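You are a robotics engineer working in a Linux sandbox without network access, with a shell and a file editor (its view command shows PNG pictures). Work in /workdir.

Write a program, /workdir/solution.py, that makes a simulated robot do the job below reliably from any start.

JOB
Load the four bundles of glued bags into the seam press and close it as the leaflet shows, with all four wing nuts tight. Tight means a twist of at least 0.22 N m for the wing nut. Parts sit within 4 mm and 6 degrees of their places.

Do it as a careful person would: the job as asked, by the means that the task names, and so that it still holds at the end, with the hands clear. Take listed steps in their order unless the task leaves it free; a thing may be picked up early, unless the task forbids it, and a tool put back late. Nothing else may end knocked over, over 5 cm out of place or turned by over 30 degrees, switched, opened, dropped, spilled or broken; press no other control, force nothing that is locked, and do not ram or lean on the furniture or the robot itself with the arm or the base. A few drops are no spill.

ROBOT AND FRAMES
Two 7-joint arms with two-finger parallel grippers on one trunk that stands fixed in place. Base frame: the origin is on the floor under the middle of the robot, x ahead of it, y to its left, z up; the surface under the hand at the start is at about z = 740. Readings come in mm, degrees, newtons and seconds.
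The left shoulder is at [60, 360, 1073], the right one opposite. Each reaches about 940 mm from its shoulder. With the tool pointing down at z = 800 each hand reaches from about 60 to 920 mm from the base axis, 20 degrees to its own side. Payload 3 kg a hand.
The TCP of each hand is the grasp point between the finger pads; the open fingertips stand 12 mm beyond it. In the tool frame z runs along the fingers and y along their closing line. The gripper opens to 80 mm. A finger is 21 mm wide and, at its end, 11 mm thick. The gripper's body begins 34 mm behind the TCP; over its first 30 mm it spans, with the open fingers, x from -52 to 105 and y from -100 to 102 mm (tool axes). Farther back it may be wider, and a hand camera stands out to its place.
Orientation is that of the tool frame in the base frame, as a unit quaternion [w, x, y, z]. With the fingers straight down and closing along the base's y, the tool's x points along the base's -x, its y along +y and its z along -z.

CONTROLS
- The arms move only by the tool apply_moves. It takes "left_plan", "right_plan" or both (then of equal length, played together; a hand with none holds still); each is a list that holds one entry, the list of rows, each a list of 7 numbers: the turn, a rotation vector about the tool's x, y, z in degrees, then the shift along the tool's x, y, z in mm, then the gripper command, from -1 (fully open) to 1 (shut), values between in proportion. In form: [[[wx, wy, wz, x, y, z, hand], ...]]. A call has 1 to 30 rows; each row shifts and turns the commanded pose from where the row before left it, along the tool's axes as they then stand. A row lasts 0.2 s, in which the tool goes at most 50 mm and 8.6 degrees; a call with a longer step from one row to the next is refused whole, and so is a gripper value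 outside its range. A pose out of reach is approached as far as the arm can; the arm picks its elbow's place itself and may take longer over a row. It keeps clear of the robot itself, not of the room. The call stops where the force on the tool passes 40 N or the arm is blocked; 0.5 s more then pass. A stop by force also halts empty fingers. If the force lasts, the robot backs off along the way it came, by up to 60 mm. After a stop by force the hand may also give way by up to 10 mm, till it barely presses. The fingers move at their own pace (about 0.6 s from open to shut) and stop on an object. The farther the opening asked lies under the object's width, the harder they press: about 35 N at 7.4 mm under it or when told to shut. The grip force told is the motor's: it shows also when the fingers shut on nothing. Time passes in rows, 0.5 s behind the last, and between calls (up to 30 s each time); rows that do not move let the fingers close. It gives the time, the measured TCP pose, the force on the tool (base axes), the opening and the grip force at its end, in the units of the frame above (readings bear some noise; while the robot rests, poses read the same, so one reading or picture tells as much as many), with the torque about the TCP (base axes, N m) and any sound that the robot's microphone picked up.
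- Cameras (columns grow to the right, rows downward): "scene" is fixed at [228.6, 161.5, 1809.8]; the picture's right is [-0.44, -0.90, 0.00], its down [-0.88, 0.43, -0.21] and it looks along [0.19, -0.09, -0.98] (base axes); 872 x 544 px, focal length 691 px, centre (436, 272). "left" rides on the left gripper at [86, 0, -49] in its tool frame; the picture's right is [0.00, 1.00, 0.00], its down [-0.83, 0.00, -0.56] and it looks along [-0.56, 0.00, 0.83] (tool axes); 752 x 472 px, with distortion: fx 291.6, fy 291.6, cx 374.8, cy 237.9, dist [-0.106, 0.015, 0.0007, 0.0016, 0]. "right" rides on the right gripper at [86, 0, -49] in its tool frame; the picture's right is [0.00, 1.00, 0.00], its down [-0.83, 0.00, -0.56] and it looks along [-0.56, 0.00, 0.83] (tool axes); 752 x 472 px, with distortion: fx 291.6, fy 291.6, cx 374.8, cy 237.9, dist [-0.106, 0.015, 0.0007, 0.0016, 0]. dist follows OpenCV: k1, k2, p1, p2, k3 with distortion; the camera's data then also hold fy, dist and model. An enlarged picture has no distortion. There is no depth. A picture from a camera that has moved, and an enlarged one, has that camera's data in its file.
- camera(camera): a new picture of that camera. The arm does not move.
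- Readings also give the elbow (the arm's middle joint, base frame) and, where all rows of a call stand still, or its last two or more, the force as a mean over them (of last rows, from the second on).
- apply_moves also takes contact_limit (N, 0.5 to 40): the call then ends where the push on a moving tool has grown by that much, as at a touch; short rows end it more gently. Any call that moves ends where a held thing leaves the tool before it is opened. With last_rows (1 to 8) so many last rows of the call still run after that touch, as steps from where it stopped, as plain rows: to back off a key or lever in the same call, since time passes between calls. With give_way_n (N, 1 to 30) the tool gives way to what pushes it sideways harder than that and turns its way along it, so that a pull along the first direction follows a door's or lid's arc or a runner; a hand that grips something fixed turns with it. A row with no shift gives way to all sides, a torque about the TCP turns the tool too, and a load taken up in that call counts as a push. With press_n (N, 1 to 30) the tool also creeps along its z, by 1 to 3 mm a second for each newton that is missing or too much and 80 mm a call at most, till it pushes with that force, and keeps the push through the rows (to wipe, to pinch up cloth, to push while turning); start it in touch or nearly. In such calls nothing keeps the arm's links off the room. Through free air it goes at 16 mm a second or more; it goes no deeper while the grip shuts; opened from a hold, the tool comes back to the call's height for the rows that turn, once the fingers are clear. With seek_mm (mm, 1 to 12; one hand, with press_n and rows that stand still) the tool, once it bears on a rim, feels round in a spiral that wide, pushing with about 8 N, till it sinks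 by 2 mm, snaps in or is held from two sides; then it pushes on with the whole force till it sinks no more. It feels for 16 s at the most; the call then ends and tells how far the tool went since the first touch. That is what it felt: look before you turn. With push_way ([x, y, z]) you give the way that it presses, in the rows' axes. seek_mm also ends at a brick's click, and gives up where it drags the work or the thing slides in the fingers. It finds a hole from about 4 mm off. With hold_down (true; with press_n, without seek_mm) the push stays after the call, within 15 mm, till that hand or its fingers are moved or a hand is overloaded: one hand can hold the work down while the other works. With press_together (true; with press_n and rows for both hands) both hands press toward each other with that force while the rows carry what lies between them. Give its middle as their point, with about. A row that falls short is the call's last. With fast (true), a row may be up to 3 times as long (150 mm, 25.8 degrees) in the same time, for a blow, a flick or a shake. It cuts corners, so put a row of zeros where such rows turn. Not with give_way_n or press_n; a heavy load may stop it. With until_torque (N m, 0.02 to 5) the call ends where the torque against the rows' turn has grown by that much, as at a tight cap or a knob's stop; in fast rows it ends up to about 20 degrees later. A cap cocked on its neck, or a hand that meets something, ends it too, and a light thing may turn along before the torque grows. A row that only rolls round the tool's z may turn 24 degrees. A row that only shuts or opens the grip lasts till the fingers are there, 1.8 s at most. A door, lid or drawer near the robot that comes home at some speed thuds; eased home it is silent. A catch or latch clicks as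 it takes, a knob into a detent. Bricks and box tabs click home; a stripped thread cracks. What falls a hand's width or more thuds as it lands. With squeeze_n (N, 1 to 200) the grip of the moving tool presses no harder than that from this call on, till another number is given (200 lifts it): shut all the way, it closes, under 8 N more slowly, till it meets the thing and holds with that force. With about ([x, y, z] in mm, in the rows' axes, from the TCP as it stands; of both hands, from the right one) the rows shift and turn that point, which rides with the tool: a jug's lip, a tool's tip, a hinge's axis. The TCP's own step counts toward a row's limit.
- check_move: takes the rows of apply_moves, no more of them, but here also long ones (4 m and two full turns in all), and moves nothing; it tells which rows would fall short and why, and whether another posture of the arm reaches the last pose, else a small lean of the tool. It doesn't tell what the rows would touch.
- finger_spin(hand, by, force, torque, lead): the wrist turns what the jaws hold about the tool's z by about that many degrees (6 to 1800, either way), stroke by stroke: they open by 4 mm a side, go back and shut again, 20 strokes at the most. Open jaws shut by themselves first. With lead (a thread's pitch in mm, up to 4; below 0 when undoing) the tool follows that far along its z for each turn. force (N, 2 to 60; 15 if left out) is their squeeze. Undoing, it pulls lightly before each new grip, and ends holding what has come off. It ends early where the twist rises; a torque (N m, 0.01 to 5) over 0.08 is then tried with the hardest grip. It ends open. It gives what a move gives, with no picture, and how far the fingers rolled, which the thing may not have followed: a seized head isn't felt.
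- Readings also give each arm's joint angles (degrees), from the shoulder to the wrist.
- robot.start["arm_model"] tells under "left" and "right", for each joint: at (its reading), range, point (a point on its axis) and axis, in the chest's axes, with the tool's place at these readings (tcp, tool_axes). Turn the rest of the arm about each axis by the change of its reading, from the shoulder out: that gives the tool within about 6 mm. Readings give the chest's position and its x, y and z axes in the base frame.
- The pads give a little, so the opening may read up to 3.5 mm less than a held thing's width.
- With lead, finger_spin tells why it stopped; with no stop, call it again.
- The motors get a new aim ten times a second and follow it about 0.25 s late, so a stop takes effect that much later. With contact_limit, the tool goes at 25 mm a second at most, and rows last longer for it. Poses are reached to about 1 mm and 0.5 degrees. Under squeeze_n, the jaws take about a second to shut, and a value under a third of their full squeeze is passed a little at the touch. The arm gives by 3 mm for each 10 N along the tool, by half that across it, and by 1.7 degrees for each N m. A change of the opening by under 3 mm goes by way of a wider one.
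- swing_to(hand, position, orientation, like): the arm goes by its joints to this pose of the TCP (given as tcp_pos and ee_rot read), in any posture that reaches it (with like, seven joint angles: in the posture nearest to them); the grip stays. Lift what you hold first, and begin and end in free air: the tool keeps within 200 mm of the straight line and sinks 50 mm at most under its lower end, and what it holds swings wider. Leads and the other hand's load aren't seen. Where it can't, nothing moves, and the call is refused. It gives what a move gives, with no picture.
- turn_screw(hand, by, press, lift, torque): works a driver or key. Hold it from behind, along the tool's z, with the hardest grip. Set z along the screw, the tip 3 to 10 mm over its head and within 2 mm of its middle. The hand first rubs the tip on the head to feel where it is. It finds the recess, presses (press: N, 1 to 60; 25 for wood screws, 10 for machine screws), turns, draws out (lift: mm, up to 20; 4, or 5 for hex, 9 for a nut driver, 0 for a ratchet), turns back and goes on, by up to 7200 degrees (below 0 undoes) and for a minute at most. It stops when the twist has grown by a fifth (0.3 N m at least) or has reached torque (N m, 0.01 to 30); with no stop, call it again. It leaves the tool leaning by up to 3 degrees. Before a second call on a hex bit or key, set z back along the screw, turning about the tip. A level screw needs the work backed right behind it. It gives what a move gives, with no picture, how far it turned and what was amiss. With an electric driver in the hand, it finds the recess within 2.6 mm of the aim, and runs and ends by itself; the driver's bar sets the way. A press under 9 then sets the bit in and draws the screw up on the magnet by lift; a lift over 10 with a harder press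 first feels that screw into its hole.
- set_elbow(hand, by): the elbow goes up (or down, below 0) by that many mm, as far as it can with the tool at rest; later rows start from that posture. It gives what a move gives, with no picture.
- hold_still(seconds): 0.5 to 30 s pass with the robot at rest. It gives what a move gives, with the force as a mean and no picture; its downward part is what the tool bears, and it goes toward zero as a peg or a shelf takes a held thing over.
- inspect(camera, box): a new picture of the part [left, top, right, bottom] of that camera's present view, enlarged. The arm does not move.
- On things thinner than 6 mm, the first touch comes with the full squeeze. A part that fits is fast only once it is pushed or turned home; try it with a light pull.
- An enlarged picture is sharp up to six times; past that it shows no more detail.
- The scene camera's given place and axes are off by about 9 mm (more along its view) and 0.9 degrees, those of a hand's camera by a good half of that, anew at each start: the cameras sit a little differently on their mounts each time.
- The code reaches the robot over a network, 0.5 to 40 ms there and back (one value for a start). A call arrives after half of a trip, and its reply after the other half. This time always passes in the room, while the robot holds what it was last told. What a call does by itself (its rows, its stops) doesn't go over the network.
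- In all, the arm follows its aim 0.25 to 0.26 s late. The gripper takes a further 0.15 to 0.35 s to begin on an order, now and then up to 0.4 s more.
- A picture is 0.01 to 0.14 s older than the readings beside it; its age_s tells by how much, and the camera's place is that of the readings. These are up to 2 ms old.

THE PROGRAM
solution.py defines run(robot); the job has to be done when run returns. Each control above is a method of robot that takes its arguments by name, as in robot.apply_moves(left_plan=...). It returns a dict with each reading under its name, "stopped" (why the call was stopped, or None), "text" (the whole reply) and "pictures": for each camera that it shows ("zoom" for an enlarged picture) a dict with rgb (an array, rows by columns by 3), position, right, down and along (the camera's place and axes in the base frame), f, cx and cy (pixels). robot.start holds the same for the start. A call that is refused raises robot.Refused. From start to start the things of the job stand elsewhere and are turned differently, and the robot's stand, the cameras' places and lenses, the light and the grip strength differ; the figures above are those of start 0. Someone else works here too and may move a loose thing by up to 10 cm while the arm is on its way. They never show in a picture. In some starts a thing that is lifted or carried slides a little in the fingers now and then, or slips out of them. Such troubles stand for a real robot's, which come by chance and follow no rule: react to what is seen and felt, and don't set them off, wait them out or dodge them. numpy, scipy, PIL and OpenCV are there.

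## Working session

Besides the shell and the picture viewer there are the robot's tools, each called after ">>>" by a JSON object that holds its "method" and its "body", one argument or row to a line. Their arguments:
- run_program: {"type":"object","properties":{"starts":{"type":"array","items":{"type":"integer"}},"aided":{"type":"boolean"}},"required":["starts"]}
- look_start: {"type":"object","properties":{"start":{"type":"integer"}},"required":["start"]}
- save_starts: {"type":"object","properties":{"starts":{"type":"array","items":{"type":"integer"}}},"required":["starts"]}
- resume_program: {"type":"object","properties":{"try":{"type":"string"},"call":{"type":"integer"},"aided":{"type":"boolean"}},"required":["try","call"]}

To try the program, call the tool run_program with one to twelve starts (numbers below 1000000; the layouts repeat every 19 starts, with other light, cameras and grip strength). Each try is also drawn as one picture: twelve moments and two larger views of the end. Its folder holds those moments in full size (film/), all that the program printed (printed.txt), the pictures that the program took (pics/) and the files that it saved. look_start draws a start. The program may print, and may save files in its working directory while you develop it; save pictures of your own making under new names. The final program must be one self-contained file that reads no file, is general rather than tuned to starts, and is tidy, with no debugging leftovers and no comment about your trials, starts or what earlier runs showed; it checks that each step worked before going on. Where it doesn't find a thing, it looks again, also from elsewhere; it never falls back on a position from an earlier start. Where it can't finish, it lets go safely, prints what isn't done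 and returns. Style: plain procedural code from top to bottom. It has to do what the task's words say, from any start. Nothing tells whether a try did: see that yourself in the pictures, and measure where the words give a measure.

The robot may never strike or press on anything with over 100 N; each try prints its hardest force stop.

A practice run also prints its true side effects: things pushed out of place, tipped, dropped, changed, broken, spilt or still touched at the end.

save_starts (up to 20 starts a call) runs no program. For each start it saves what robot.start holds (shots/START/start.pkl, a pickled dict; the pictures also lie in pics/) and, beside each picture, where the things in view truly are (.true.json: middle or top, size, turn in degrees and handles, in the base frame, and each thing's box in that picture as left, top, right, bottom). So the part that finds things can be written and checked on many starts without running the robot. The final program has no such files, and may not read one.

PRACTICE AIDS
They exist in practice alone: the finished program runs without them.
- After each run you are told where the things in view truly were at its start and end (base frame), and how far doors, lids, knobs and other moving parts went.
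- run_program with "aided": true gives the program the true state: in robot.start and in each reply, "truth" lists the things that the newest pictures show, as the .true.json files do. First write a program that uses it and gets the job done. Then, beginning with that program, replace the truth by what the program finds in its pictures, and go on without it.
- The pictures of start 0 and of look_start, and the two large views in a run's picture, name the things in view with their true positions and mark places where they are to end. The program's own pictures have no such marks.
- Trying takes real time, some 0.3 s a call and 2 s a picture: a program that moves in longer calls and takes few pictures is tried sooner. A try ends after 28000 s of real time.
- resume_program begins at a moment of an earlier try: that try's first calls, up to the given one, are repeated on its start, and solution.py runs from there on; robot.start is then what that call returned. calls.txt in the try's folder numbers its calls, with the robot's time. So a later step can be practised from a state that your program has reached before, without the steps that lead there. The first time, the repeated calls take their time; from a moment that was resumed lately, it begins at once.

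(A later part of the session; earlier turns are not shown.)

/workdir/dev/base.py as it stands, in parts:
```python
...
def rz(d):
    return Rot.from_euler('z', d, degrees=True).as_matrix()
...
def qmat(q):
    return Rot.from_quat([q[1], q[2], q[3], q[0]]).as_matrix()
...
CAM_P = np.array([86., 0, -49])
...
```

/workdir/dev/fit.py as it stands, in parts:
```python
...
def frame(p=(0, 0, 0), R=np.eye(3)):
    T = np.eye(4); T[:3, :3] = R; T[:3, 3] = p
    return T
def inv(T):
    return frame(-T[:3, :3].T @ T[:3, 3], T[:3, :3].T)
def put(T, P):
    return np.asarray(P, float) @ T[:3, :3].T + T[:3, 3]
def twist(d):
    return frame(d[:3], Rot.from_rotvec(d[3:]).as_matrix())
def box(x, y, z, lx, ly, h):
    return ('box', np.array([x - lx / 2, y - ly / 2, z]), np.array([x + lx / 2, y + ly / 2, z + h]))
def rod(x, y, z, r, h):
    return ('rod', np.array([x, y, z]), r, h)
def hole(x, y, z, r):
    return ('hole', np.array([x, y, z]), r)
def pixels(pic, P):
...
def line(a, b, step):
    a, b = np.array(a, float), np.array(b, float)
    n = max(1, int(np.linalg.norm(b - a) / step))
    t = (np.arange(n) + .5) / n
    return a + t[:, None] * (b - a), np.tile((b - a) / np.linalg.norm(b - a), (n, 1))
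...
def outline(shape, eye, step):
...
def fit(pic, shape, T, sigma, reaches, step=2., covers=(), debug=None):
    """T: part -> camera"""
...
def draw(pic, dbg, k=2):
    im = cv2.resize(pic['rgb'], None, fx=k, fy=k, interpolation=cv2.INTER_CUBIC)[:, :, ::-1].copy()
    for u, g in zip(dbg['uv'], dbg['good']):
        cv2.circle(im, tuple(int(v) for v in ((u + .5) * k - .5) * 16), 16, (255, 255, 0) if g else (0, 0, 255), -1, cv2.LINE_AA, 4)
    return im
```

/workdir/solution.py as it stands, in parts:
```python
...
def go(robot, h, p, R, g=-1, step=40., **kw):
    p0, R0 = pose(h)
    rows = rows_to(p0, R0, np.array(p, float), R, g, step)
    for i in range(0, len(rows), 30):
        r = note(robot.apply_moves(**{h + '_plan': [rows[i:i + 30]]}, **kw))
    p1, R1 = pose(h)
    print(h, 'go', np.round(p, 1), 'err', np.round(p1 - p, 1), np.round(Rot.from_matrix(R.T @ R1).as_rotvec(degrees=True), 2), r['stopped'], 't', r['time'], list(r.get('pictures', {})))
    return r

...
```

```bash
cd /workdir/dev; cat > dims.py <<'EOF'
import numpy as np
from fit import *
def dimfit(pics,Ts,shape,par,free,iters=5,step=2.,sig=[3,3,3,.01,.01,.01]):
    par=dict(par)
    for it in range(iters):
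        A=np.eye(len(free))*.05; b=np.zeros(len(free))
        for n,pic in enumerate(pics):
            dbg={}
            Ts[n],q=fit(pic,shape(**par),Ts[n],sig,[3,2.5],debug=dbg,step=step)
            T=Ts[n]; eye=inv(T)[:3,3]
            P,_,_=outline(shape(**par),eye,step)
            idx=np.array([np.argmin(np.abs(P-p).sum(1)) for p in dbg['P']])
            uv=pixels(pic,put(T,P[idx])); nrm=dbg['nrm']
            cols=[]
            for k in free:
                p2=dict(par); p2[k]+=1e-4
                P2=outline(shape(**p2),eye,step)[0]
                cols.append(((pixels(pic,put(T,P2[idx]))-uv)*nrm).sum(1)/1e-4)
            for e in np.eye(6)*1e-4:
                cols.append(((pixels(pic,put(T@twist(e),P[idx]))-uv)*nrm).sum(1)/1e-4)
            J=np.stack(cols,1); w=dbg['w']; r=((dbg['found']-uv)*nrm).sum(1)
            H=(J.T*w)@J; g=(J.T*w)@r; m=len(free)
            Hi=np.linalg.inv(H[m:,m:]+np.diag(1/np.array(sig)**2))
            A+=H[:m,:m]-H[:m,m:]@Hi@H[m:,:m]; b+=g[:m]-H[:m,m:]@Hi@g[m:]
        d=np.linalg.solve(A,b)
        for k,x in zip(free,d): par[k]+=x
    print({k:(round(float(par[k]),2),round(float(s),2)) for k,s in zip(free,np.sqrt(np.diag(np.linalg.inv(A))))})
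    return par
EOF
cat > an3.py <<'EOF'
import pickle,numpy as np,cv2
from base import *
from fit import *
from dims import *
from scipy.optimize import least_squares
np.set_printoptions(suppress=True,linewidth=200,precision=2)
D=[s for s in pickle.load(open('/workdir/runs/005_start0/shots.pkl','rb')) if 'cmd' in s]
def bed(t,rib,st,sx,top,L,Wd,rl,rw,sw,sl,sy,px,py,r):
    return [box(0,0,0,L,Wd,t),box(0,0,t,rl,rw,rib)]+[box(a*sx,b*sy,t,sw,sl,st) for a in(-1,1) for b in(-1,1)]+[rod(a*px,b*py,t,r,top-t) for a in(-1,1) for b in(-1,1)]
par=dict(t=20,rib=11,st=6,sx=85,top=109,L=247.9,Wd=163.9,rl=139.9,rw=15.1,sw=5.5,sl=27.9,sy=30,px=100,py=56,r=4)
B=frame([400,74,740],rz(-89))
def camT(c): return frame(c['position'],np.array([c['right'],c['down'],c['along']]).T)
pics=[s['pic'] for s in D]
Ts=[fit(s['pic'],bed(**par),inv(camT(s['pic']))@B,[6,6,4,.01,.01,.02],[25,3,2,1.5])[0] for s in D]
sub=Ts[11:]
par=dimfit(pics[11:],sub,bed,par,[k for k in par if k not in('top','px')],iters=8)
Ts=[fit(p,bed(**par),T,[6,6,4,.02,.02,.02],[3,2,1.5])[0] for p,T in zip(pics,Ts)]
M0=frame(CAM_P,np.array([[0,1,0],[-.8269,0,-.5624],[-.5624,0,.8269]]).T)
for name,tools in dict(cmd=[frame(*s['cmd']) for s in D],read=[frame(s['read']['left_tcp_pos'],qmat(s['read']['left_ee_rot'])) for s in D],cam=[camT(s['pic'])@inv(M0) for s in D]).items():
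    def res(x):
        out=[]
        for G,T in zip(tools,Ts):
            Bw=B@twist(x[6:])
            tool=Bw@inv(T)@inv(M0@twist(x[:6]))
            out.append(np.r_[tool[:3,3]-G[:3,3],2*Rot.from_matrix(tool[:3,:3]@G[:3,:3].T).as_rotvec(degrees=True)])
        return np.array(out)
    s=least_squares(lambda x:res(x).ravel(),np.zeros(12))
    r=res(s.x); r[:,3:]/=2
    print(name,s.x[:3],np.degrees(s.x[3:6]),(B@twist(s.x[6:]))[:3,3],np.degrees(s.x[9:]),'rms',r.std(0))
    if name=='cmd': print(r)
EOF
time python3 an3.py
```

```text
Traceback (most recent call last):
  File "/workdir/dev/an3.py", line 16, in <module>
    par=dimfit(pics[11:],sub,bed,par,[k for k in par if k not in('top','px')],iters=8)
  File "/workdir/dev/dims.py", line 18, in dimfit
    cols.append(((pixels(pic,put(T,P2[idx]))-uv)*nrm).sum(1)/1e-4)
                                   ~~^^^^^
IndexError: index 752 is out of bounds for axis 0 with size 752

real	0m3.728s
user	0m5.810s
sys	0m1.069s
```

```bash
cd /workdir/dev; sed -i 's/n = max(1, int(np.linalg.norm(b - a) \/ step))/n = max(1, int(np.linalg.norm(b - a) \/ step + .137))/' fit.py; export OMP_NUM_THREADS=1; time python3 an3.py
```

```text
{'t': (22.82, 0.15), 'rib': (9.75, 0.15), 'st': (6.24, 0.2), 'sx': (85.02, 0.07), 'L': (246.98, 0.16), 'Wd': (162.91, 0.1), 'rl': (138.92, 0.37), 'rw': (14.9, 0.1), 'sw': (5.19, 0.11), 'sl': (27.09, 0.37), 'sy': (29.9, 0.18), 'py': (55.93, 0.03), 'r': (3.77, 0.02)}
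cmd [ 4.69 -1.41  1.82] [-0.1   0.06 -0.23] [400.41  73.11 739.41] [ 0.03 -0.03  0.37] rms [1.18 0.85 0.84 0.07 0.08 0.13]
[[-2.28  0.33  0.95 -0.03  0.02 -0.02]
 [-2.24  0.34  0.96 -0.03  0.03 -0.03]
 [-2.36 -0.16  1.01 -0.02  0.03 -0.02]
 [-1.07 -0.07  0.94 -0.04  0.01 -0.02]
 [-0.86  0.51  0.36 -0.05  0.02 -0.03]
 [-0.67  1.49  0.56 -0.06  0.04 -0.04]
 [-0.08  1.    0.65 -0.03  0.03 -0.02]
 [ 0.39  0.56 -0.16 -0.05  0.   -0.03]
 [ 0.59 -0.47 -0.17 -0.1   0.01 -0.08]
 [-0.06 -0.89 -1.6  -0.08  0.02 -0.06]
 [ 1.83 -1.76  0.34 -0.03  0.03 -0.02]
 [ 1.96 -0.76  0.46 -0.18 -0.07 -0.18]
 [ 0.63 -0.43  0.31  0.   -0.12  0.19]
 [ 1.08 -0.15 -0.12  0.02 -0.03  0.28]
 [ 1.15 -1.98 -1.   -0.1  -0.06  0.19]
 [ 0.06  0.79 -0.55 -0.05 -0.06 -0.25]
 [-0.21  1.08  0.7   0.02 -0.28  0.15]
 [ 0.48  0.46 -0.79 -0.03 -0.09 -0.18]
 [-0.87 -0.67 -0.34 -0.15 -0.12  0.11]
 [ 0.56 -0.62 -1.5  -0.14  0.05 -0.18]
 [ 0.15  0.2  -1.86  0.1   0.15  0.14]
 [ 0.81  0.68  0.24  0.09 -0.06  0.06]
 [ 1.01  0.53  0.63  0.1  -0.06  0.06]]
read [ 5.39 -0.25  0.54] [-0.07 -0.06 -0.16] [400.    73.72 741.4 ] [ 0.02 -0.05  0.3 ] rms [0.58 0.61 0.67 0.07 0.06 0.06]
cam [ 6.14 -1.34  1.96] [-0.11 -0.19  0.17] [399.16  73.48 739.16] [ 0.09  0.04 -0.06] rms [0.59 0.67 0.44 0.06 0.06 0.07]
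real	0m11.435s
user	0m10.168s
sys	0m1.169s
```

```bash
cd /workdir/dev; cat > an4.py <<'EOF'
import pickle,numpy as np,cv2
from base import *
from fit import *
from dims import *
np.set_printoptions(suppress=True,linewidth=200,precision=2)
D=pickle.load(open('/workdir/runs/004_start0/shots.pkl','rb'))
def camT(c): return frame(c['position'],np.array([c['right'],c['down'],c['along']]).T)@twist(np.r_[6.14,-1.34,1.96,np.radians([-.11,-.19,.17])])
def mid(t,rib,st,sx,L,Wd,rl,rw,sw,sl,sy,px,py,r):
    return [box(0,0,0,L,Wd,t),box(0,0,t,rl,rw,rib)]+[box(a*sx,b*sy,t,sw,sl,st) for a in(-1,1) for b in(-1,1)]+[hole(a*px,b*py,t,r) for a in(-1,1) for b in(-1,1)]
def top(t,rib,L,Wd,rl,rw,px,py,r):
    return [box(0,0,0,L,Wd,t),box(0,0,t,rl,rw,rib)]+[hole(a*px,b*py,t,r) for a in(-1,1) for b in(-1,1)]
def bar(t,L,Wd,px,r):
    return [box(0,0,0,L,Wd,t)]+[hole(a*px,0,t,r) for a in(-1,1)]
ims=[]
for tag,f,par,B in [('mid',mid,dict(t=5,rib=11,st=6,sx=85,L=236,Wd=152,rl=139.9,rw=15.1,sw=5.5,sl=27.9,sy=30,px=100,py=56,r=5.5),frame([352,367,740],rz(-91))),
   ('top',top,dict(t=10,rib=22,L=236,Wd=152,rl=139.9,rw=15.1,px=100,py=56,r=5.5),frame([562,428,740],rz(-98))),
   ('bar',bar,dict(t=12,L=152,Wd=24,px=56,r=5.3),frame([586,-10,740],rz(111)))]:
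    pics=[s['pic'] for s in D if s['tag']==tag]
    Ts=[fit(p,f(**par),inv(camT(p))@B,[3,3,2,.005,.005,.02],[25,3,2,1.5])[0] for p in pics]
    par=dimfit(pics,Ts,f,par,[k for k in par if k not in('t','px')],iters=8)
    for p,T in zip(pics,Ts):
        dbg={};T,q=fit(p,f(**par),T,[3,3,2,.005,.005,.02],[2,1.5],debug=dbg); print(tag,q,(camT(p)@T)[:3,3])
    ims.append(draw(p,dbg))
cv2.imwrite('/workdir/pics/a.png',cv2.resize(np.vstack(ims),None,fx=.6,fy=.6,interpolation=cv2.INTER_AREA))
# wing outline in the nut's middle plane
s=[s for s in D if s['tag']=='nut']
for n,pts in [(1,[(327,241),(327,133),(262,175),(392,175),(263,241),(393,241),(150,240),(150,290),(165,318),(215,322),(270,235),(212,195),(262,187)])]:
    p=s[n]['pic'];C=camT(p);N=frame([531,228,740],rz(117));T=inv(N)@C
    for u,v in pts:
        d=T[:3,:3]@[(u-p['cx'])/p['f'],(v-p['cy'])/p['f'],1]
        print((u,v),'y=0',T[:3,3]+d*(0-T[1,3])/d[1],'z=13',T[:3,3]+d*(13-T[2,3])/d[2],'z=0',T[:3,3]+d*(0-T[2,3])/d[2])
EOF
export OMP_NUM_THREADS=1; time python3 an4.py
```

```text
{'rib': (10.59, 0.23), 'st': (5.84, 0.25), 'sx': (85.0, 0.12), 'L': (235.82, 0.21), 'Wd': (151.71, 0.17), 'rl': (139.44, 0.47), 'rw': (15.99, 0.17), 'sw': (5.59, 0.14), 'sl': (28.04, 0.51), 'sy': (29.96, 0.26), 'py': (56.0, 0.09), 'r': (5.28, 0.05)}
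mid 0.9635193133047211 [351.28 364.46 738.74]
mid 0.98068669527897 [351.64 365.37 739.79]
mid 0.9766839378238342 [351.24 365.84 738.91]
{'rib': (21.56, 0.26), 'L': (235.61, 0.22), 'Wd': (152.03, 0.16), 'rl': (139.18, 0.84), 'rw': (15.13, 0.18), 'py': (56.04, 0.09), 'r': (5.26, 0.05)}
top 0.935 [560.25 426.1  741.94]
top 0.89 [560.95 427.46 740.4 ]
top 0.86875 [560.8  427.59 740.98]
{'L': (151.02, 0.24), 'Wd': (23.92, 0.09), 'r': (5.14, 0.05)}
bar 0.9866666666666667 [585.35  -9.85 738.9 ]
bar 0.9733333333333334 [585.98  -9.13 740.25]
(327, 241) y=0 [-0.18  0.    9.24] z=13 [ 0.01  3.75 13.  ] z=0 [-0.66 -9.22  0.  ]
(327, 133) y=0 [ -0.67   0.   -10.75] z=13 [ 0.47 20.3  13.  ] z=0 [-0.16  9.19  0.  ]
(262, 175) y=0 [-8.71  0.   -2.62] z=13 [-6.96 14.18 13.  ] z=0 [-8.41  2.38  0.  ]
(392, 175) y=0 [ 7.76  0.   -2.56] z=13 [ 7.55 14.13 13.  ] z=0 [7.72 2.32 0.  ]
(263, 241) y=0 [-7.9   0.    9.22] z=13 [-7.46  3.78 13.  ] z=0 [-8.97 -9.2   0.  ]
(393, 241) y=0 [7.77 0.   9.27] z=13 [ 7.72  3.73 13.  ] z=0 [ 7.91 -9.25  0.  ]
(150, 240) y=0 [-21.57   0.     9.  ] z=13 [-20.65   3.98  13.  ] z=0 [-23.65  -8.97   0.  ]
(150, 290) y=0 [-20.62   0.    17.26] z=13 [-21.64  -4.56  13.  ] z=0 [-24.75 -18.47   0.  ]
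(165, 318) y=0 [-18.4   -0.    21.64] z=13 [-20.37  -9.63  13.  ] z=0 [-23.34 -24.1    0.  ]
(215, 322) y=0 [-12.63   0.    22.27] z=13 [-14.25 -10.38  13.  ] z=0 [-16.53 -24.95   0.  ]
(270, 235) y=0 [-7.11  0.    8.19] z=13 [-6.59  4.76 13.  ] z=0 [-8.  -8.1  0. ]
(212, 195) y=0 [-14.74  -0.     1.07] z=13 [-12.8   11.15  13.  ] z=0 [-14.91  -1.     0.  ]
(262, 187) y=0 [-8.58  0.   -0.38] z=13 [-7.06 12.36 13.  ] z=0 [-8.53  0.35  0.  ]
real	0m5.484s
user	0m3.335s
sys	0m1.821s
```

```bash
cd /workdir/dev; cat > p1_geom.py <<'EOF'
"""Load the seam press: bundles, boards, clamp bars, washers and wing nuts, in the leaflet's order.

Lengths are in mm. A pose is a 4 x 4 matrix. A part's frame has its origin in the middle of its
underside, x along its length and z up.
"""
import cv2
import numpy as np
from scipy.optimize import least_squares
from scipy.spatial.transform import Rotation

# ---------------------------------------------------------------- poses


def frame(p=(0, 0, 0), R=np.eye(3)):
    T = np.eye(4)
    T[:3, :3], T[:3, 3] = R, p
    return T


def turn(axis, degrees):
    return Rotation.from_euler(axis, degrees, degrees=True).as_matrix()


def flat(p, yaw):
    return frame(p, turn('z', yaw))


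def inv(T):
    return frame(-T[:3, :3].T @ T[:3, 3], T[:3, :3].T)


def put(T, points):
    return np.asarray(points, float) @ T[:3, :3].T + T[:3, 3]


def twist(d):
    """Pose from a shift and a rotation vector in degrees."""
    return frame(d[:3], Rotation.from_rotvec(d[3:], degrees=True).as_matrix())


def untwist(T):
    return np.r_[T[:3, 3], Rotation.from_matrix(T[:3, :3]).as_rotvec(degrees=True)]


def shifted(T, d):
    return frame(T[:3, 3] + d, T[:3, :3])


def yaw_of(T):
    return np.degrees(np.arctan2(T[1, 0] - T[0, 1], T[0, 0] + T[1, 1]))


def lean_of(T):
    return np.degrees(np.arccos(min(1., abs(T[2, 2]))))


def nearest(angle, to, period=360):
    return to + (angle - to + period / 2) % period - period / 2


def apart(A, B):
    return np.linalg.norm(A[:2, 3] - B[:2, 3])


# ---------------------------------------------------------------- shapes


def box(x, y, z, lx, ly, h):
    return 'box', np.array([x - lx / 2, y - ly / 2, z]), np.array([x + lx / 2, y + ly / 2, z + h])


def rod(x, y, z, r, h, chamfer=0.):
    return 'rod', np.array([x, y, z], float), r, h, chamfer


def hole(x, y, z, r):
    return 'hole', np.array([x, y, z], float), r


def path(*corners):
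    return 'path', np.array(corners, float)


def print_frame(x, y, z):
    return path((-x, -y, z), (x, -y, z), (x, y, z), (-x, y, z), (-x, -y, z))


CORNERS = [(-1, -1), (1, 1), (-1, 1), (1, -1)]
STUD_X, STUD_Y, STUD_TOP = 100, 56, 109
POCKET_Y = 36.7
SHAPE = {
    'bed': [box(0, 0, 0, 247.2, 163.2, 22.5), box(0, 0, 22.5, 139.2, 15.2, 10)]
    + [box(85 * a, 30 * b, 22.5, 5.4, 27.4, 6) for a, b in CORNERS]
    + [rod(STUD_X * a, STUD_Y * b, 22.5, 3.85, STUD_TOP - 22.5, .9) for a, b in CORNERS],
    'middle board': [box(0, 0, 0, 236, 152, 6), box(0, 0, 6, 139.5, 15.8, 10.7)]
    + [box(85 * a, 30 * b, 6, 5.6, 28, 5.8) for a, b in CORNERS]
    + [hole(STUD_X * a, STUD_Y * b, 6, 5.3) for a, b in CORNERS],
    'top board': [box(0, 0, 0, 236, 152, 10), box(0, 0, 10, 139.3, 15.3, 21.7)]
    + [hole(STUD_X * a, STUD_Y * b, 10, 5.3) for a, b in CORNERS],
    'bundle': [box(0, 0, 0, 160, 55, 18)],
    'clamp bar': [box(0, 0, 0, 151.5, 24, 12), hole(-STUD_Y, 0, 12, 5.2), hole(STUD_Y, 0, 12, 5.2)],
    'washer': [rod(0, 0, 0, 11, 9), hole(0, 0, 9, 4.6)],
    'wing nut': [rod(0, 0, 0, 8.3, 11), hole(0, 0, 11, 4.3)]
    + [path((8 * a, 0, 1), (14.5 * a, 0, 2.5), (21 * a, 0, 11), (21 * a, 0, 19), (18.5 * a, 0, 23), (13 * a, 0, 23), (7.5 * a, 0, 11)) for a in (-1, 1)],
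}


def line_points(a, b, step):
    a, b = np.array(a, float), np.array(b, float)
    length = np.linalg.norm(b - a)
    n = max(1, int(length / step + .137))
    return a + ((np.arange(n) + .5) / n)[:, None] * (b - a), np.tile((b - a) / length, (n, 1))


def ring_points(centre, r, step):
    a = np.linspace(0, 2 * np.pi, max(12, int(2 * np.pi * r / step)), endpoint=False)
    return centre + r * np.c_[np.cos(a), np.sin(a), 0 * a], np.c_[-np.sin(a), np.cos(a), 0 * a]


def outline(shape, eye, step):
    """Points on the edges of a shape as seen from eye, and the edges' directions there."""
    edges = []
    for kind, *s in shape:
        if kind == 'box':
            lo, hi = s
            c = [(lo[0], lo[1]), (hi[0], lo[1]), (hi[0], hi[1]), (lo[0], hi[1])]
            edges += [line_points((*c[i - 1], hi[2]), (*c[i], hi[2]), 2 * step) for i in range(4)]
        elif kind == 'rod':
            c, r, h, chamfer = s
            edges.append(ring_points(c + [0, 0, h], r - chamfer, step / 2))
            d = eye[:2] - c[:2]
            if np.linalg.norm(d) > 3 * r:
                for a in np.arctan2(d[1], d[0]) + np.array([-1, 1]) * np.arccos(r / np.linalg.norm(d)):
                    foot = c + [r * np.cos(a), r * np.sin(a), 0]
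                    edges.append(line_points(foot, foot + [0, 0, h - chamfer], step))
        elif kind == 'hole':
            edges.append(ring_points(s[0], s[1], step / 2))
        elif kind == 'path':
            edges += [line_points(a, b, step) for a, b in zip(s[0], s[0][1:])]
    return np.vstack([e[0] for e in edges]), np.vstack([e[1] for e in edges])


def hidden(points, eye, shape, grow):
    """Which points the solids of a shape, grown by that much, hide from eye."""
    d = eye - points
    d[np.abs(d) < 1e-9] = 1e-9
    hit = np.zeros(len(points), bool)
    for kind, *s in shape:
        if kind == 'box':
            a, b = (s[0] - grow - points) / d, (s[1] + grow - points) / d
            t0, t1 = np.minimum(a, b).max(1), np.maximum(a, b).min(1)
        elif kind == 'rod':
            c, r, h, _ = s
            q = points[:, :2] - c[:2]
            A, B = (d[:, :2] ** 2).sum(1), (q * d[:, :2]).sum(1)
            root = np.sqrt(np.maximum(B * B - A * ((q * q).sum(1) - (r + grow) ** 2), 0))
            a, b = (c[2] - grow - points[:, 2]) / d[:, 2], (c[2] + h + grow - points[:, 2]) / d[:, 2]
            t0, t1 = np.maximum((-B - root) / A, np.minimum(a, b)), np.minimum((root - B) / A, np.maximum(a, b))
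        else:
            continue
        hit |= (t0 < t1) & (t1 > 0) & (t0 < 1)
    return hit


def finger_shape(opening):
    return [piece for s in (-1, 1) for piece in (box(0, s * (opening / 2 + 6), -12, 21, 12, 24),
                                                  box(0, s * (opening / 2 + 10), -24, 21, 16, 16),
                                                  box(0, s * (opening / 2 + 16), -40, 22, 22, 20))]


# ---------------------------------------------------------------- fitting shapes to pictures


def pixels(pic, points):
    """Where points, given in the camera's frame, show in its picture."""
    xy = points[:, :2] / np.maximum(points[:, 2:], 1.)
    if 'dist' in pic:
        k1, k2, p1, p2, k3 = pic['dist']
        x, y = xy.T
        r2 = np.minimum(x * x + y * y, 4.)
        k = 1 + r2 * (k1 + r2 * (k2 + r2 * k3))
        xy = np.c_[x * k + 2 * p1 * x * y + p2 * (r2 + 2 * x * x), y * k + p1 * (r2 + 2 * y * y) + 2 * p2 * x * y]
    return xy * [pic['f'], pic.get('fy', pic['f'])] + [pic['cx'], pic['cy']]


def sample(image, uv):
    uv = uv.astype(np.float32)
    return cv2.remap(image, uv[..., 0], uv[..., 1], cv2.INTER_CUBIC, borderMode=cv2.BORDER_REPLICATE)


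def in_view(pic, points, margin=4):
    """Which points of the base frame lie inside the picture and are not behind a finger."""
    uv = pixels(pic, put(inv(pic['camera']), points))
    inside = (uv > margin).all(1) & (uv < np.array(pic['rgb'].shape[1::-1]) - 1 - margin).all(1)
    T = inv(pic['tool'])
    return inside & ~hidden(put(T, points), put(T, pic['camera'][:3, 3]), finger_shape(pic['opening']), .6)


def edge_peaks(pic, uv, normal, reach):
    """Offsets and strengths of the colour edges along each normal, in half-pixel steps."""
    if 'soft' not in pic:
        pic['soft'] = cv2.GaussianBlur(np.log(pic['rgb'].astype(np.float32) + 40), (0, 0), .8)
    s = np.arange(-np.ceil(reach) - 1.5, np.ceil(reach) + 1.6, .5)
    across = uv[:, None] + s[None, :, None] * normal[:, None]
    along = (normal[:, ::-1] * [1, -1])[:, None]
    profile = sum(sample(pic['soft'], across + k * along) for k in (-1.5, 0, 1.5)) / 3
    slope = np.linalg.norm(profile[:, 2:] - profile[:, :-2], axis=2)
    a, b, c = slope[:, :-2], slope[:, 1:-1], slope[:, 2:]
    peak = (b > a) & (b >= c) & (b > .015)
    offset = s[2:-2] + .25 * (a - c) / np.minimum(a - 2 * b + c, -1e-6)
    return np.where(peak, offset, 0), np.where(peak, b, 0)


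def best_shift(strength, J, sigma):
    """Random search for the change of pose that lays most outline points on edges."""
    rng = np.random.default_rng(0)
    some = slice(None, None, 1 + len(J) // 300)
    strength, J = np.minimum(strength[some], .3).astype(np.float32) ** .5, J[some]
    n = strength.shape[1]
    tries = rng.normal(size=(3000, 6)) * sigma * .7
    for blur, spread in ((6, .25), (4, .12), (3, .06), (2, .03), (2, 0)):
        field = cv2.GaussianBlur(cv2.dilate(strength, np.ones((1, 3))), (4 * blur + 1, 1), blur / 1.5)
        field = np.pad(field, ((0, 0), (1, 1)))
        k = np.clip(np.rint(2 * tries @ J.T + (n + 1) / 2), 0, n + 1).astype(int)
        score = field[np.arange(len(J)), k].mean(1) * (1 - .005 * ((tries / sigma) ** 2).sum(1))
        best = tries[np.argsort(-score)[:30]]
        tries = np.vstack([best, np.repeat(best, 50, 0) + rng.normal(size=(1500, 6)) * sigma * spread])
    return best[0]


def fit(pic, shape, guess, sigma, covers=()):
    """Refine a pose on the picture's edges; sigma tells how unsure the guess is (shift, turn).

    Gives the pose and the share of the visible outline that lies on an edge.
    """
    sigma = np.array(sigma, float)
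    prior = np.diag(sigma ** -2)
    to_camera, eye = inv(pic['camera']), pic['camera'][:3, 3]
    step = np.clip(4 * np.linalg.norm(eye - guess[:3, 3]) / pic['f'], .3, 2.5)
    d = np.zeros(6)
    for tolerance in (None, 4, 2.5, 1.5):
        T = guess @ twist(d)
        points, along = outline(shape, put(inv(T), eye), step)
        seen = ~hidden(points, put(inv(T), eye), shape, -.2) & in_view(pic, put(T, points))
        for other, pose in covers:
            seen &= ~hidden(put(inv(pose) @ T, points), put(inv(pose), eye), other, .6)
        if seen.sum() < 12:
            return guess, 0.
        points, along = points[seen], along[seen]
        uv = pixels(pic, put(to_camera @ T, points))
        tangent = pixels(pic, put(to_camera @ T, points + .1 * along)) - uv
        normal = tangent[:, ::-1] * [1, -1] / np.maximum(np.linalg.norm(tangent, axis=1), 1e-9)[:, None]
        J = np.stack([((pixels(pic, put(to_camera @ guess @ twist(d + e), points)) - uv) * normal).sum(1) / .02
                      for e in .02 * np.eye(6)], 1)
        if tolerance is None:
            reach = np.clip(2 * np.percentile(np.linalg.norm(J * sigma, axis=1), 80), 5, 120)
            d = best_shift(edge_peaks(pic, uv, normal, reach)[1], J, sigma)
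            continue
        offset, strength = edge_peaks(pic, uv, normal, tolerance)
        x, rows = np.zeros(6), np.arange(len(points))
        for tol in tolerance * np.array([1, .7, .5, .4]):
            miss = offset - (J @ x)[:, None]
            k = (np.sqrt(strength) * np.exp(-.5 * (miss / tol) ** 2)).argmax(1)
            weight = np.minimum(strength[rows, k] / .1, 1) / (1 + (2 * miss[rows, k] / tol) ** 2) ** 2 / (tol / 2 + 1) ** 2
            x = np.linalg.solve((J.T * weight) @ J + prior, (J.T * weight) @ offset[rows, k] - prior @ d)
        d = d + x
    good = (np.abs(offset[rows, k] - J @ x) < 1.2) & (strength[rows, k] > .025)
    pic.setdefault('marks', []).append((uv + normal * (J @ x)[:, None], good))  # DEV
    return guess @ twist(d), good.mean()


EOF
cat > p2_arm.py <<'EOF'
# ---------------------------------------------------------------- arms and hand cameras

DOWN = np.diag([-1., 1, -1])
SIDE = {'left': 1, 'right': -1}
OTHER = {'left': 'right', 'right': 'left'}
MOUNT = frame((86, 0, -49), np.array([[0, -.8269, -.5624], [1, 0, 0], [0, -.5624, .8269]]))
TIP = 12
state = {}


def order(control, **arguments):
    """Call one of the robot's controls and keep its readings."""
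    reply = getattr(state['robot'], control)(**arguments)
    state['readings'].update(reply)
    state['calls'] = state.get('calls', 0) + 1  # DEV
    if reply.get('stopped') or 'sound' in reply['text']: log('  call', state['calls'], control, reply.get('stopped'), extra(reply))  # DEV
    return reply


def reading(hand, name):
    return np.array(state['readings'][hand + '_' + name], float)


def tool(hand):
    return frame(reading(hand, 'tcp_pos'), Rotation.from_quat(np.roll(reading(hand, 'ee_rot'), -1)).as_matrix())


def tool_at(p, yaw, tilt=0.):
    return frame(p, turn('z', yaw) @ turn('y', tilt) @ DOWN)


def bearing(hand, p):
    return np.degrees(np.arctan2(p[1] - 360 * SIDE[hand], p[0] - 60))


def easy_yaw(hand, p):
    """The tool's yaw at which the wrist is in the middle of its range."""
    return bearing(hand, p) - 45 * SIDE[hand]


def tool_yaw(hand, T):
    return nearest(np.degrees(np.arctan2(-T[0, 1], T[1, 1])), easy_yaw(hand, T[:3, 3]))


def play(hand, rows, **options):
    """Run rows of (turn, shift) with the hand's present grip, till they end or the call is stopped."""
    rows = [[float(v) for v in row] + [state['grip'][hand]] for row in rows]
    for first in range(0, len(rows), 30):
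        reply = order('apply_moves', **{hand + '_plan': [rows[first:first + 30]]}, **options)
        if reply['stopped']:
            break
    return reply


def rows_to(hand, start, goal, pace):
    """Rows along a straight line, eased in and out, that turn the wrist the way that it can go."""
    yaws = [tool_yaw(hand, T) for T in (start, goal)]
    leans = [turn('z', -yaw) @ T[:3, :3] for yaw, T in zip(yaws, (start, goal))]
    lean = Rotation.from_matrix(leans[0].T @ leans[1]).as_rotvec(degrees=True)
    shift = goal[:3, 3] - start[:3, 3]
    size = max(np.linalg.norm(shift) / 45, (abs(yaws[1] - yaws[0]) + np.linalg.norm(lean)) / 8) / pace
    n = int(np.ceil(size)) + (2 if size > 1 else 0)
    weights = np.ones(max(n, 1))
    if n > 2:
        weights[[0, -1]] = .4
    rows, last = [], start
    for t in np.cumsum(weights) / weights.sum():
        here = frame(start[:3, 3] + t * shift,
                     turn('z', yaws[0] + t * (yaws[1] - yaws[0])) @ leans[0] @ twist(np.r_[0, 0, 0, t * lean])[:3, :3])
        rows.append(np.roll(untwist(inv(last) @ here), 3))
        last = here
    return rows


def go(hand, *goals, pace=1., **options):
    """Move the tool through these poses and let it settle."""
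    rows, start = [], tool(hand)
    for goal in goals:
        rows += rows_to(hand, start, goal, pace)
        start = goal
    return play(hand, rows + [np.zeros(6)] * 2, **options)


def feel_down(hand, depth, step, limit, **options):
    """Lower the tool by depth, or less where it touches; tells whether it touched."""
    n = max(1, int(np.ceil(depth / step)))
    row = np.r_[0, 0, 0, tool(hand)[:3, :3].T @ [0, 0, -depth / n]]
    return bool(play(hand, [row] * n, contact_limit=limit, **options)['stopped'])


def open_to(hand, opening, **options):
    state['grip'][hand] = float(np.clip(1 - opening / 40, -1, 1))
    play(hand, [np.zeros(6)] * 2, **options)
    return float(reading(hand, 'opening'))


def look(hand, at=None, width=None):
    """A picture of the hand's camera, enlarged to about that width round a point if one is given."""
    T = tool(hand)
    if at is None:
        pic = order('camera', camera=hand)['pictures'][hand]
    else:
        lens = state['lens'][hand]
        point = put(inv(T @ state['mount'][hand]), [at])
        size = np.array(lens['rgb'].shape[1::-1])
        half = np.minimum(max(lens['f'] * width / max(point[0, 2], 1) / 2, size[0] / 12) * size / size[0], size / 2)
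        middle = np.clip(pixels(lens, point)[0], half, size - half)
        pic = order('inspect', camera=hand, box=[int(v) for v in np.r_[middle - half, middle + half]])['pictures']['zoom']
    told = frame(pic['position'], np.array([pic['right'], pic['down'], pic['along']]).T)
    T = T @ twist(untwist(inv(T) @ told @ inv(MOUNT)) / 2)
    pic = dict(pic, hand=hand, tool=T, camera=T @ state['mount'][hand], opening=float(reading(hand, 'opening')))
    keep(pic)  # DEV
    return pic


def aimed_at(point, distance, yaw, tilt=0., below=0.):
    """The tool's pose from which its camera sees a point, that many degrees under the picture's middle."""
    R = tool_at((0, 0, 0), yaw, tilt)[:3, :3]
    ray = R @ MOUNT[:3, :3] @ turn('x', -below)[:, 2]
    return frame(np.asarray(point) - distance * ray - R @ MOUNT[:3, 3], R)


def begin(robot):
    state.update(robot=robot, readings=dict(robot.start), mount={hand: MOUNT for hand in SIDE},
                 lens={hand: robot.start['pictures'].get(hand) for hand in SIDE},
                 grip={hand: -1. for hand in SIDE})


EOF
cat > dbg.py <<'EOF'
import pickle, time
PICS = []
T_START = time.time()
def log(*a):
    with np.printoptions(precision=2, suppress=True, linewidth=200):
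        print(f"[{state.get('calls', 0)} {state['readings']['time']:.0f}s]", *[round(float(v), 2) if isinstance(v, (float, np.floating)) else v for v in a], flush=True)
def extra(reply):
    return [l for l in reply['text'].split('\n') if not l.startswith(('time', 'left_', 'right_', 'chest')) and 'joints allow' not in l]
def keep(pic):
    pic['call'] = state['calls']
    pic['truth'] = state['readings'].get('truth')
    PICS.append(pic)
def dump():
    out = []
    for p in PICS:
        q = {k: v for k, v in p.items() if k not in ('soft', 'rgb', 'maps')}
        q['png'] = cv2.imencode('.jpg', p['rgb'], [cv2.IMWRITE_JPEG_QUALITY, 97, cv2.IMWRITE_JPEG_SAMPLING_FACTOR, cv2.IMWRITE_JPEG_SAMPLING_FACTOR_444])[1]
        out.append(q)
    pickle.dump(out, open('pics.pkl', 'wb'))
    pickle.dump({k: v for k, v in state.items() if k not in ('robot', 'readings')}, open('state.pkl', 'wb'))
    print('real', time.time() - T_START)
def truth(name):
    return [flat([*t['centre'][:2], t['foot_top_z'][0]], t['yaw']) for t in state['robot'].start['truth'] if name in t['name']]
def ft(hand):
    return np.r_[reading(hand, 'force'), reading(hand, 'torque')]

EOF
cat > show.py <<'EOF'
import sys,pickle,glob,cv2,numpy as np
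def load(run):
    d=glob.glob(f'/workdir/runs/{int(run):03d}_*')[0]
    P=pickle.load(open(d+'/pics.pkl','rb'))
    for p in P: p['rgb']=cv2.imdecode(p['png'],1)
    return P
def draw(p,marks=True,k=1):
    im=cv2.resize(p['rgb'],None,fx=k,fy=k,interpolation=cv2.INTER_CUBIC)[:,:,::-1].copy()
    for uv,good in (p.get('marks',[]) if marks else []):
        for u,g in zip(uv,good):
            u=np.rint((u+.5)*k-.5).astype(int)
            cv2.circle(im,(int(u[0]),int(u[1])),1 if k>1 else 0,(255,255,0) if g else (0,0,255),-1)
            if k==1 and 0<=u[1]<im.shape[0] and 0<=u[0]<im.shape[1]-1: im[u[1],u[0]+1]=(255,255,0) if g else (0,0,255)
    cv2.putText(im,str(p.get('call','')),(5,20),0,.7,(255,0,255),2)
    return im
def sheet(ims,n=2,name='/workdir/pics/a.png',scale=1):
    h,w=ims[0].shape[:2]
    ims=[cv2.resize(i,(int(w*scale),int(h*scale)),interpolation=cv2.INTER_AREA) for i in ims]
    n=min(n,len(ims))
    while len(ims)%n: ims.append(ims[0]*0)
    cv2.imwrite(name,np.vstack([np.hstack(ims[i:i+n]) for i in range(0,len(ims),n)]))
if __name__=='__main__':
    P=load(sys.argv[1]); print([p['call'] for p in P])
    a=[x for x in sys.argv[2:] if x!='n']
    sel=[p for p in P if not a or any((int(x.split('-')[0])<=p['call']<=int(x.split('-')[-1])) for x in a)]
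    n=len(sel)
    sheet([draw(p,'n' not in sys.argv) for p in sel],2 if n<=6 else 3 if n<=12 else 4,scale=1 if n<=4 else .85 if n<=6 else .66 if n<=12 else .5)
EOF
cat > e1.py <<'EOF'
def calibrate(hand, bed):
    views = []
    centre = put(bed, [0, 0, 45])
    e = easy_yaw(hand, centre)
    for yaw, tilt in ((0, 30), (0, 0), (-75, 0), (-150, 0), (-75, 25)):
        go(hand, aimed_at(centre, 330, yaw * SIDE[hand], tilt, -6))
        pic = look(hand, centre, 400)
        T, q = fit(pic, SHAPE['bed'], bed, [7, 7, 5, .7, .7, 1.5])
        log('cal', hand, untwist(T), q, reading(hand, 'joint angles'))
        views.append((pic['tool'], inv(pic['camera']) @ T))
    def miss(x):
        B = flat(x[6:9], x[9])
        out = [untwist(inv(G) @ B @ inv(C) @ inv(MOUNT @ twist(x[:6]))) / [.5, .5, .5, .1, .1, .1] for G, C in views]
        return np.r_[np.ravel(out), x[:3] / 4, x[3:6] / .5, (x[8] - 740) / 1.]
    s = least_squares(miss, np.r_[np.zeros(6), bed[:3, 3], yaw_of(bed)], loss='soft_l1', f_scale=2)
    log('mount', s.x, 'rms', np.sqrt((s.fun ** 2).mean()))
    state['mount'][hand] = MOUNT @ twist(s.x[:6])
    return flat(s.x[6:9], s.x[9])

def park(hand):
    go(hand, tool_at([380, 440 * SIDE[hand], 1030], -45 * SIDE[hand]))

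def pick(hand, name, W, yaw, tipz, opening, width):
    G = tool_at(put(W, [0, 0, tipz + TIP]), yaw)
    rel = inv(W) @ G
    go(hand, shifted(tool(hand), [0, 0, max(0, 930 - tool(hand)[2, 3])]), shifted(G, [0, 0, 190 - tipz]), shifted(G, [0, 0, 130 if width > 100 else 50]))
    pic = look(hand, None if width > 200 else put(W, [0, 0, 10]), width * 2)
    W2, q = fit(pic, SHAPE[name], W, [2, 2, 1, .2, .2, 1.5])
    log('pick', name, untwist(inv(W) @ W2), q)
    G = flat(W2[:3, 3], yaw_of(W2)) @ rel
    G[2, 3] = 740 + tipz + TIP
    open_to(hand, opening)
    go(hand, shifted(G, [0, 0, 20]))
    log('touch', feel_down(hand, 20, 2, 4), tool(hand)[:3, 3] - G[:3, 3])
    held = inv(tool(hand)) @ flat(W2[:3, 3], yaw_of(W2))
    log('opening', open_to(hand, 0), ft(hand), reading(hand, 'gripper_force'))
    go(hand, shifted(tool(hand), [0, 0, 900 - 752]), pace=.6)
    log('lifted', reading(hand, 'opening'), ft(hand))
    return held

def in_hand(hand, name, held, width=None):
    pic = look(hand, None if width is None else put(tool(hand) @ held, [0, 0, 5]), width)
    W, q = fit(pic, SHAPE[name], pic['tool'] @ held, [1.5, 1.5, 1.5, 1, 1, 1])
    new = inv(pic['tool']) @ W
    log('in hand', name, untwist(inv(held) @ new), q, new[:3, 3])
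    return new

def bundle(W, bed, side, z):
    h = 'right'
    yaw = nearest(yaw_of(W), 90, 180)
    held = pick(h, 'bundle', W, yaw, 11, 72, 160)
    in_hand(h, 'bundle', held)
    held = inv(tool_at([0, 0, 0], 0)) @ flat([0, 0, -23], 0)
    goal = flat(put(bed, [0, POCKET_Y * side, z]), nearest(yaw_of(bed), 90, 180)) @ inv(held)
    go(h, shifted(goal, [0, 0, 130]))
    look(h)
    go(h, shifted(goal, [0, 0, 14]), pace=.5)
    look(h)
    log('touch', feel_down(h, 18, 1, 4), tool(h)[:3, 3] - goal[:3, 3], ft(h))
    open_to(h, 61)
    go(h, shifted(goal, [0, 0, 130]), pace=.6)
    open_to(h, 80)

def board(name, W, bed, z, tipz):
    h = 'left'
    yaw = nearest(yaw_of(W), -90, 180)
    W = flat(W[:3, 3], yaw)
    held = pick(h, name, W, yaw, tipz, 40, 300)
    held = in_hand(h, name, held)
    goal = flat(put(bed, [0, 0, STUD_TOP]), nearest(yaw_of(bed), -90, 180)) @ inv(held)
    go(h, shifted(goal, [0, 0, 40]), pace=.6)
    go(h, shifted(goal, [0, 0, 8]))
    held = in_hand(h, name, held)
    go('right', aimed_at(put(bed, [0, 0, 80]), 400, 90, -15, -8))
    pic = look('right', put(bed, [0, 0, 80]), 380)
    B, q = fit(pic, SHAPE['bed'], bed, [2, 2, 2, .3, .3, .5], [(SHAPE[name], tool(h) @ held)])
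    P, q2 = fit(pic, SHAPE[name], tool(h) @ held, [2, 2, 2, .7, .7, .7], [(finger_shape(16), tool(h))])
    log('observer', untwist(inv(bed) @ B), q, untwist(inv(B) @ P), q2)
    log('touch', feel_down(h, 20, 1, 4), tool(h)[:3, 3] - goal[:3, 3], ft(h))
    look('right', put(bed, [0, 0, 80]), 380)
    log('touch', feel_down(h, STUD_TOP - z - 8, 2, 5, give_way_n=2), tool(h)[:3, 3] - goal[:3, 3], ft(h))
    look('right', put(bed, [0, 0, 80]), 380)
    open_to(h, 22)
    go(h, shifted(goal, [0, 0, 80]))
    open_to(h, 80)
    park(h)

def main(robot):
    bed0 = truth('bed')[0]
    park('right')
    bedL = calibrate('left', bed0)
    park('left')
    bedR = calibrate('right', bed0)
    B = truth('bundle')
    bundle(B[0], bedR, 1, 22)
    bundle(B[1], bedR, -1, 22)
    park('right')
    board('middle board', truth('middle')[0], bedL, 40, 7.5)
    bundle(B[2], bedR, 1, 46)
    bundle(B[3], bedR, -1, 46)
    look('right')

def run(robot):
    begin(robot)
    try:
        main(robot)
    finally:
        dump()
EOF
cat p1_geom.py dbg.py p2_arm.py e1.py > ../solution.py
```

```text
(no output)
```

>>> {"method": "run_program", "body": {
  "starts": [0],
  "aided": true
}}

```text
start 0: the program ran to its end; ended at 199 s after 110 calls; force stops 1, the hardest at 40 N; side effects: none; picture: runs/006_start0/film.png
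truly, at the start (base frame, mm): press bed middle [400.0, 74.0, 794.0], turned -89.0 degrees; glued sleeve bundle middle [327.0, -224.0, 749.0], turned 99.0 degrees; glued sleeve bundle middle [410.0, -185.0, 749.0], turned -90.0 degrees; thin middle board middle [352.0, 367.0, 748.0], turned -91.0 degrees; glued sleeve bundle middle [482.0, -154.0, 749.0], turned -90.0 degrees; glued sleeve bundle middle [576.0, -181.0, 749.0], turned -90.0 degrees; green top board middle [562.0, 428.0, 756.0], turned -98.0 degrees; clamp bar middle [513.0, 90.0, 746.0], turned 0.0 degrees; clamp bar middle [586.0, -10.0, 746.0], turned 21.0 degrees; thick washer middle [655.0, 36.0, 744.0], turned -62.0 degrees; thick washer middle [630.0, 179.0, 744.0], turned -171.0 degrees; thick washer middle [289.0, -89.0, 744.0], turned -67.0 degrees; thick washer middle [662.0, 231.0, 744.0], turned 87.0 degrees; wing nut middle [531.0, 228.0, 751.0], turned 117.0 degrees; wing nut middle [572.0, 157.0, 751.0], turned 147.0 degrees; wing nut middle [269.0, 88.0, 751.0], turned 80.0 degrees
truly, at the end (base frame, mm): press bed middle [416.0, 72.0, 794.0], turned -94.0 degrees; glued sleeve bundle middle [454.0, 70.0, 773.0], turned 86.0 degrees; glued sleeve bundle middle [409.0, -185.0, 749.0], turned -90.0 degrees; thin middle board middle [352.0, 367.0, 748.0], turned -91.0 degrees; glued sleeve bundle middle [483.0, -154.0, 749.0], turned -90.0 degrees; glued sleeve bundle middle [608.0, -267.0, 749.0], turned -89.0 degrees; green top board middle [562.0, 428.0, 756.0], turned -98.0 degrees; clamp bar middle [514.0, 90.0, 746.0], turned -1.0 degrees; clamp bar middle [586.0, -10.0, 746.0], turned 21.0 degrees; thick washer middle [655.0, 36.0, 744.0], turned -62.0 degrees; thick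 washer middle [630.0, 179.0, 744.0], turned -171.0 degrees; thick washer middle [289.0, -89.0, 744.0], turned -67.0 degrees; thick washer middle [662.0, 231.0, 744.0], turned 87.0 degrees; wing nut middle [531.0, 228.0, 751.0], turned 117.0 degrees; wing nut middle [572.0, 157.0, 751.0], turned 147.0 degrees; wing nut middle [269.0, 88.0, 751.0], turned 80.0 degrees
62 116s] lifted 0.0 [-0.2  -0.3  -0.3   0.   -0.01  0.  ]
[63 116s] in hand middle board [-0.35  0.7  -0.52  0.05  1.44 -0.03] 0.36 [-1.59 -0.29 72.46]
[66 121s] in hand middle board [ 0.32  0.78 -1.   -0.03  0.26  0.99] 0.14 [-1.89  0.49 73.47]
[68 124s] observer [ 2.11  3.46  0.51 -0.11  0.04  0.27] 0.49 [ -4.36   0.94 116.53   0.11   0.23   0.45] 0.15
[69 129s] touch False [  2.34  -1.66 -11.78] [ 0.    0.4   0.2  -0.01 -0.02  0.  ]
[72 136s] touch False [  2.24  -0.86 -74.68] [ 0.9  -0.6  -0.4   0.01  0.   -0.01]
[79 148s] pick bundle [-0.16  0.03 -0.41  0.    0.01  0.11] 0.91
[82 153s]   call 82 apply_moves stopped in row 9 (right hand): the force on the tool changed by as much as was asked; the commanded pose now lies on the row's line, as far along as the tool got ["stopped in row 9 (right hand): the force on the tool changed by as much as was asked; the commanded pose now lies on the row's line, as far along as the tool got"]
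[82 153s] touch True [0.57 0.64 5.4 ]
[83 154s]   call 83 apply_moves stopped in row 1 (right hand): the force on the tool passed its limit at 40 N (the readings are from after the stop); the commanded pose is now the measured one ['stops so far: 1, the hardest at 40 N', 'stopped in row 1 (right hand): the force on the tool passed its limit at 40 N (the readings are from after the stop); the commanded pose is now the measured one']
[83 154s] opening 0.0 [-1.3  -0.4   0.7   0.01 -0.04  0.02] 0.0
[84 157s] lifted 0.0 [ 0.2   0.1   0.8   0.   -0.02 -0.01]
[85 157s] in hand bundle [ 1.66 -1.41  0.04  0.05  0.45 -0.15] 0.32 [ 2.34  1.77 28.78]
[90 166s] touch False [-1.09  0.   -3.22] [-0.4  -0.9  -0.6  -0.01 -0.01 -0.02]
[95 175s] pick bundle [ 0.28 -0.48 -0.02  0.   -0.01  0.25] 0.92
[98 180s]   call 98 apply_moves stopped in row 8 (right hand): the force on the tool changed by as much as was asked; the commanded pose now lies on the row's line, as far along as the tool got ['stops so far: 1, the hardest at 40 N', "stopped in row 8 (right hand): the force on the tool changed by as much as was asked; the commanded pose now lies on the row's line, as far along as the tool got"]
[98 180s] touch True [ 0.88 -0.62  6.9 ]
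[99 182s] opening 0.1 [ 0.1   0.6   0.4  -0.03 -0.02  0.01] 27.2
[100 184s] lifted 0.1 [ 0.3   0.3   0.5   0.03  0.01 -0.02]
[101 184s] in hand bundle [-2.73  0.56 -0.45 -0.04 -0.3  -0.21] 0.34 [-3.44  0.41 30.36]
[106 194s] touch False [ 3.4   0.39 -3.22] [-0.4   0.   -0.1   0.04  0.01  0.  ]
real 131.65512561798096
```

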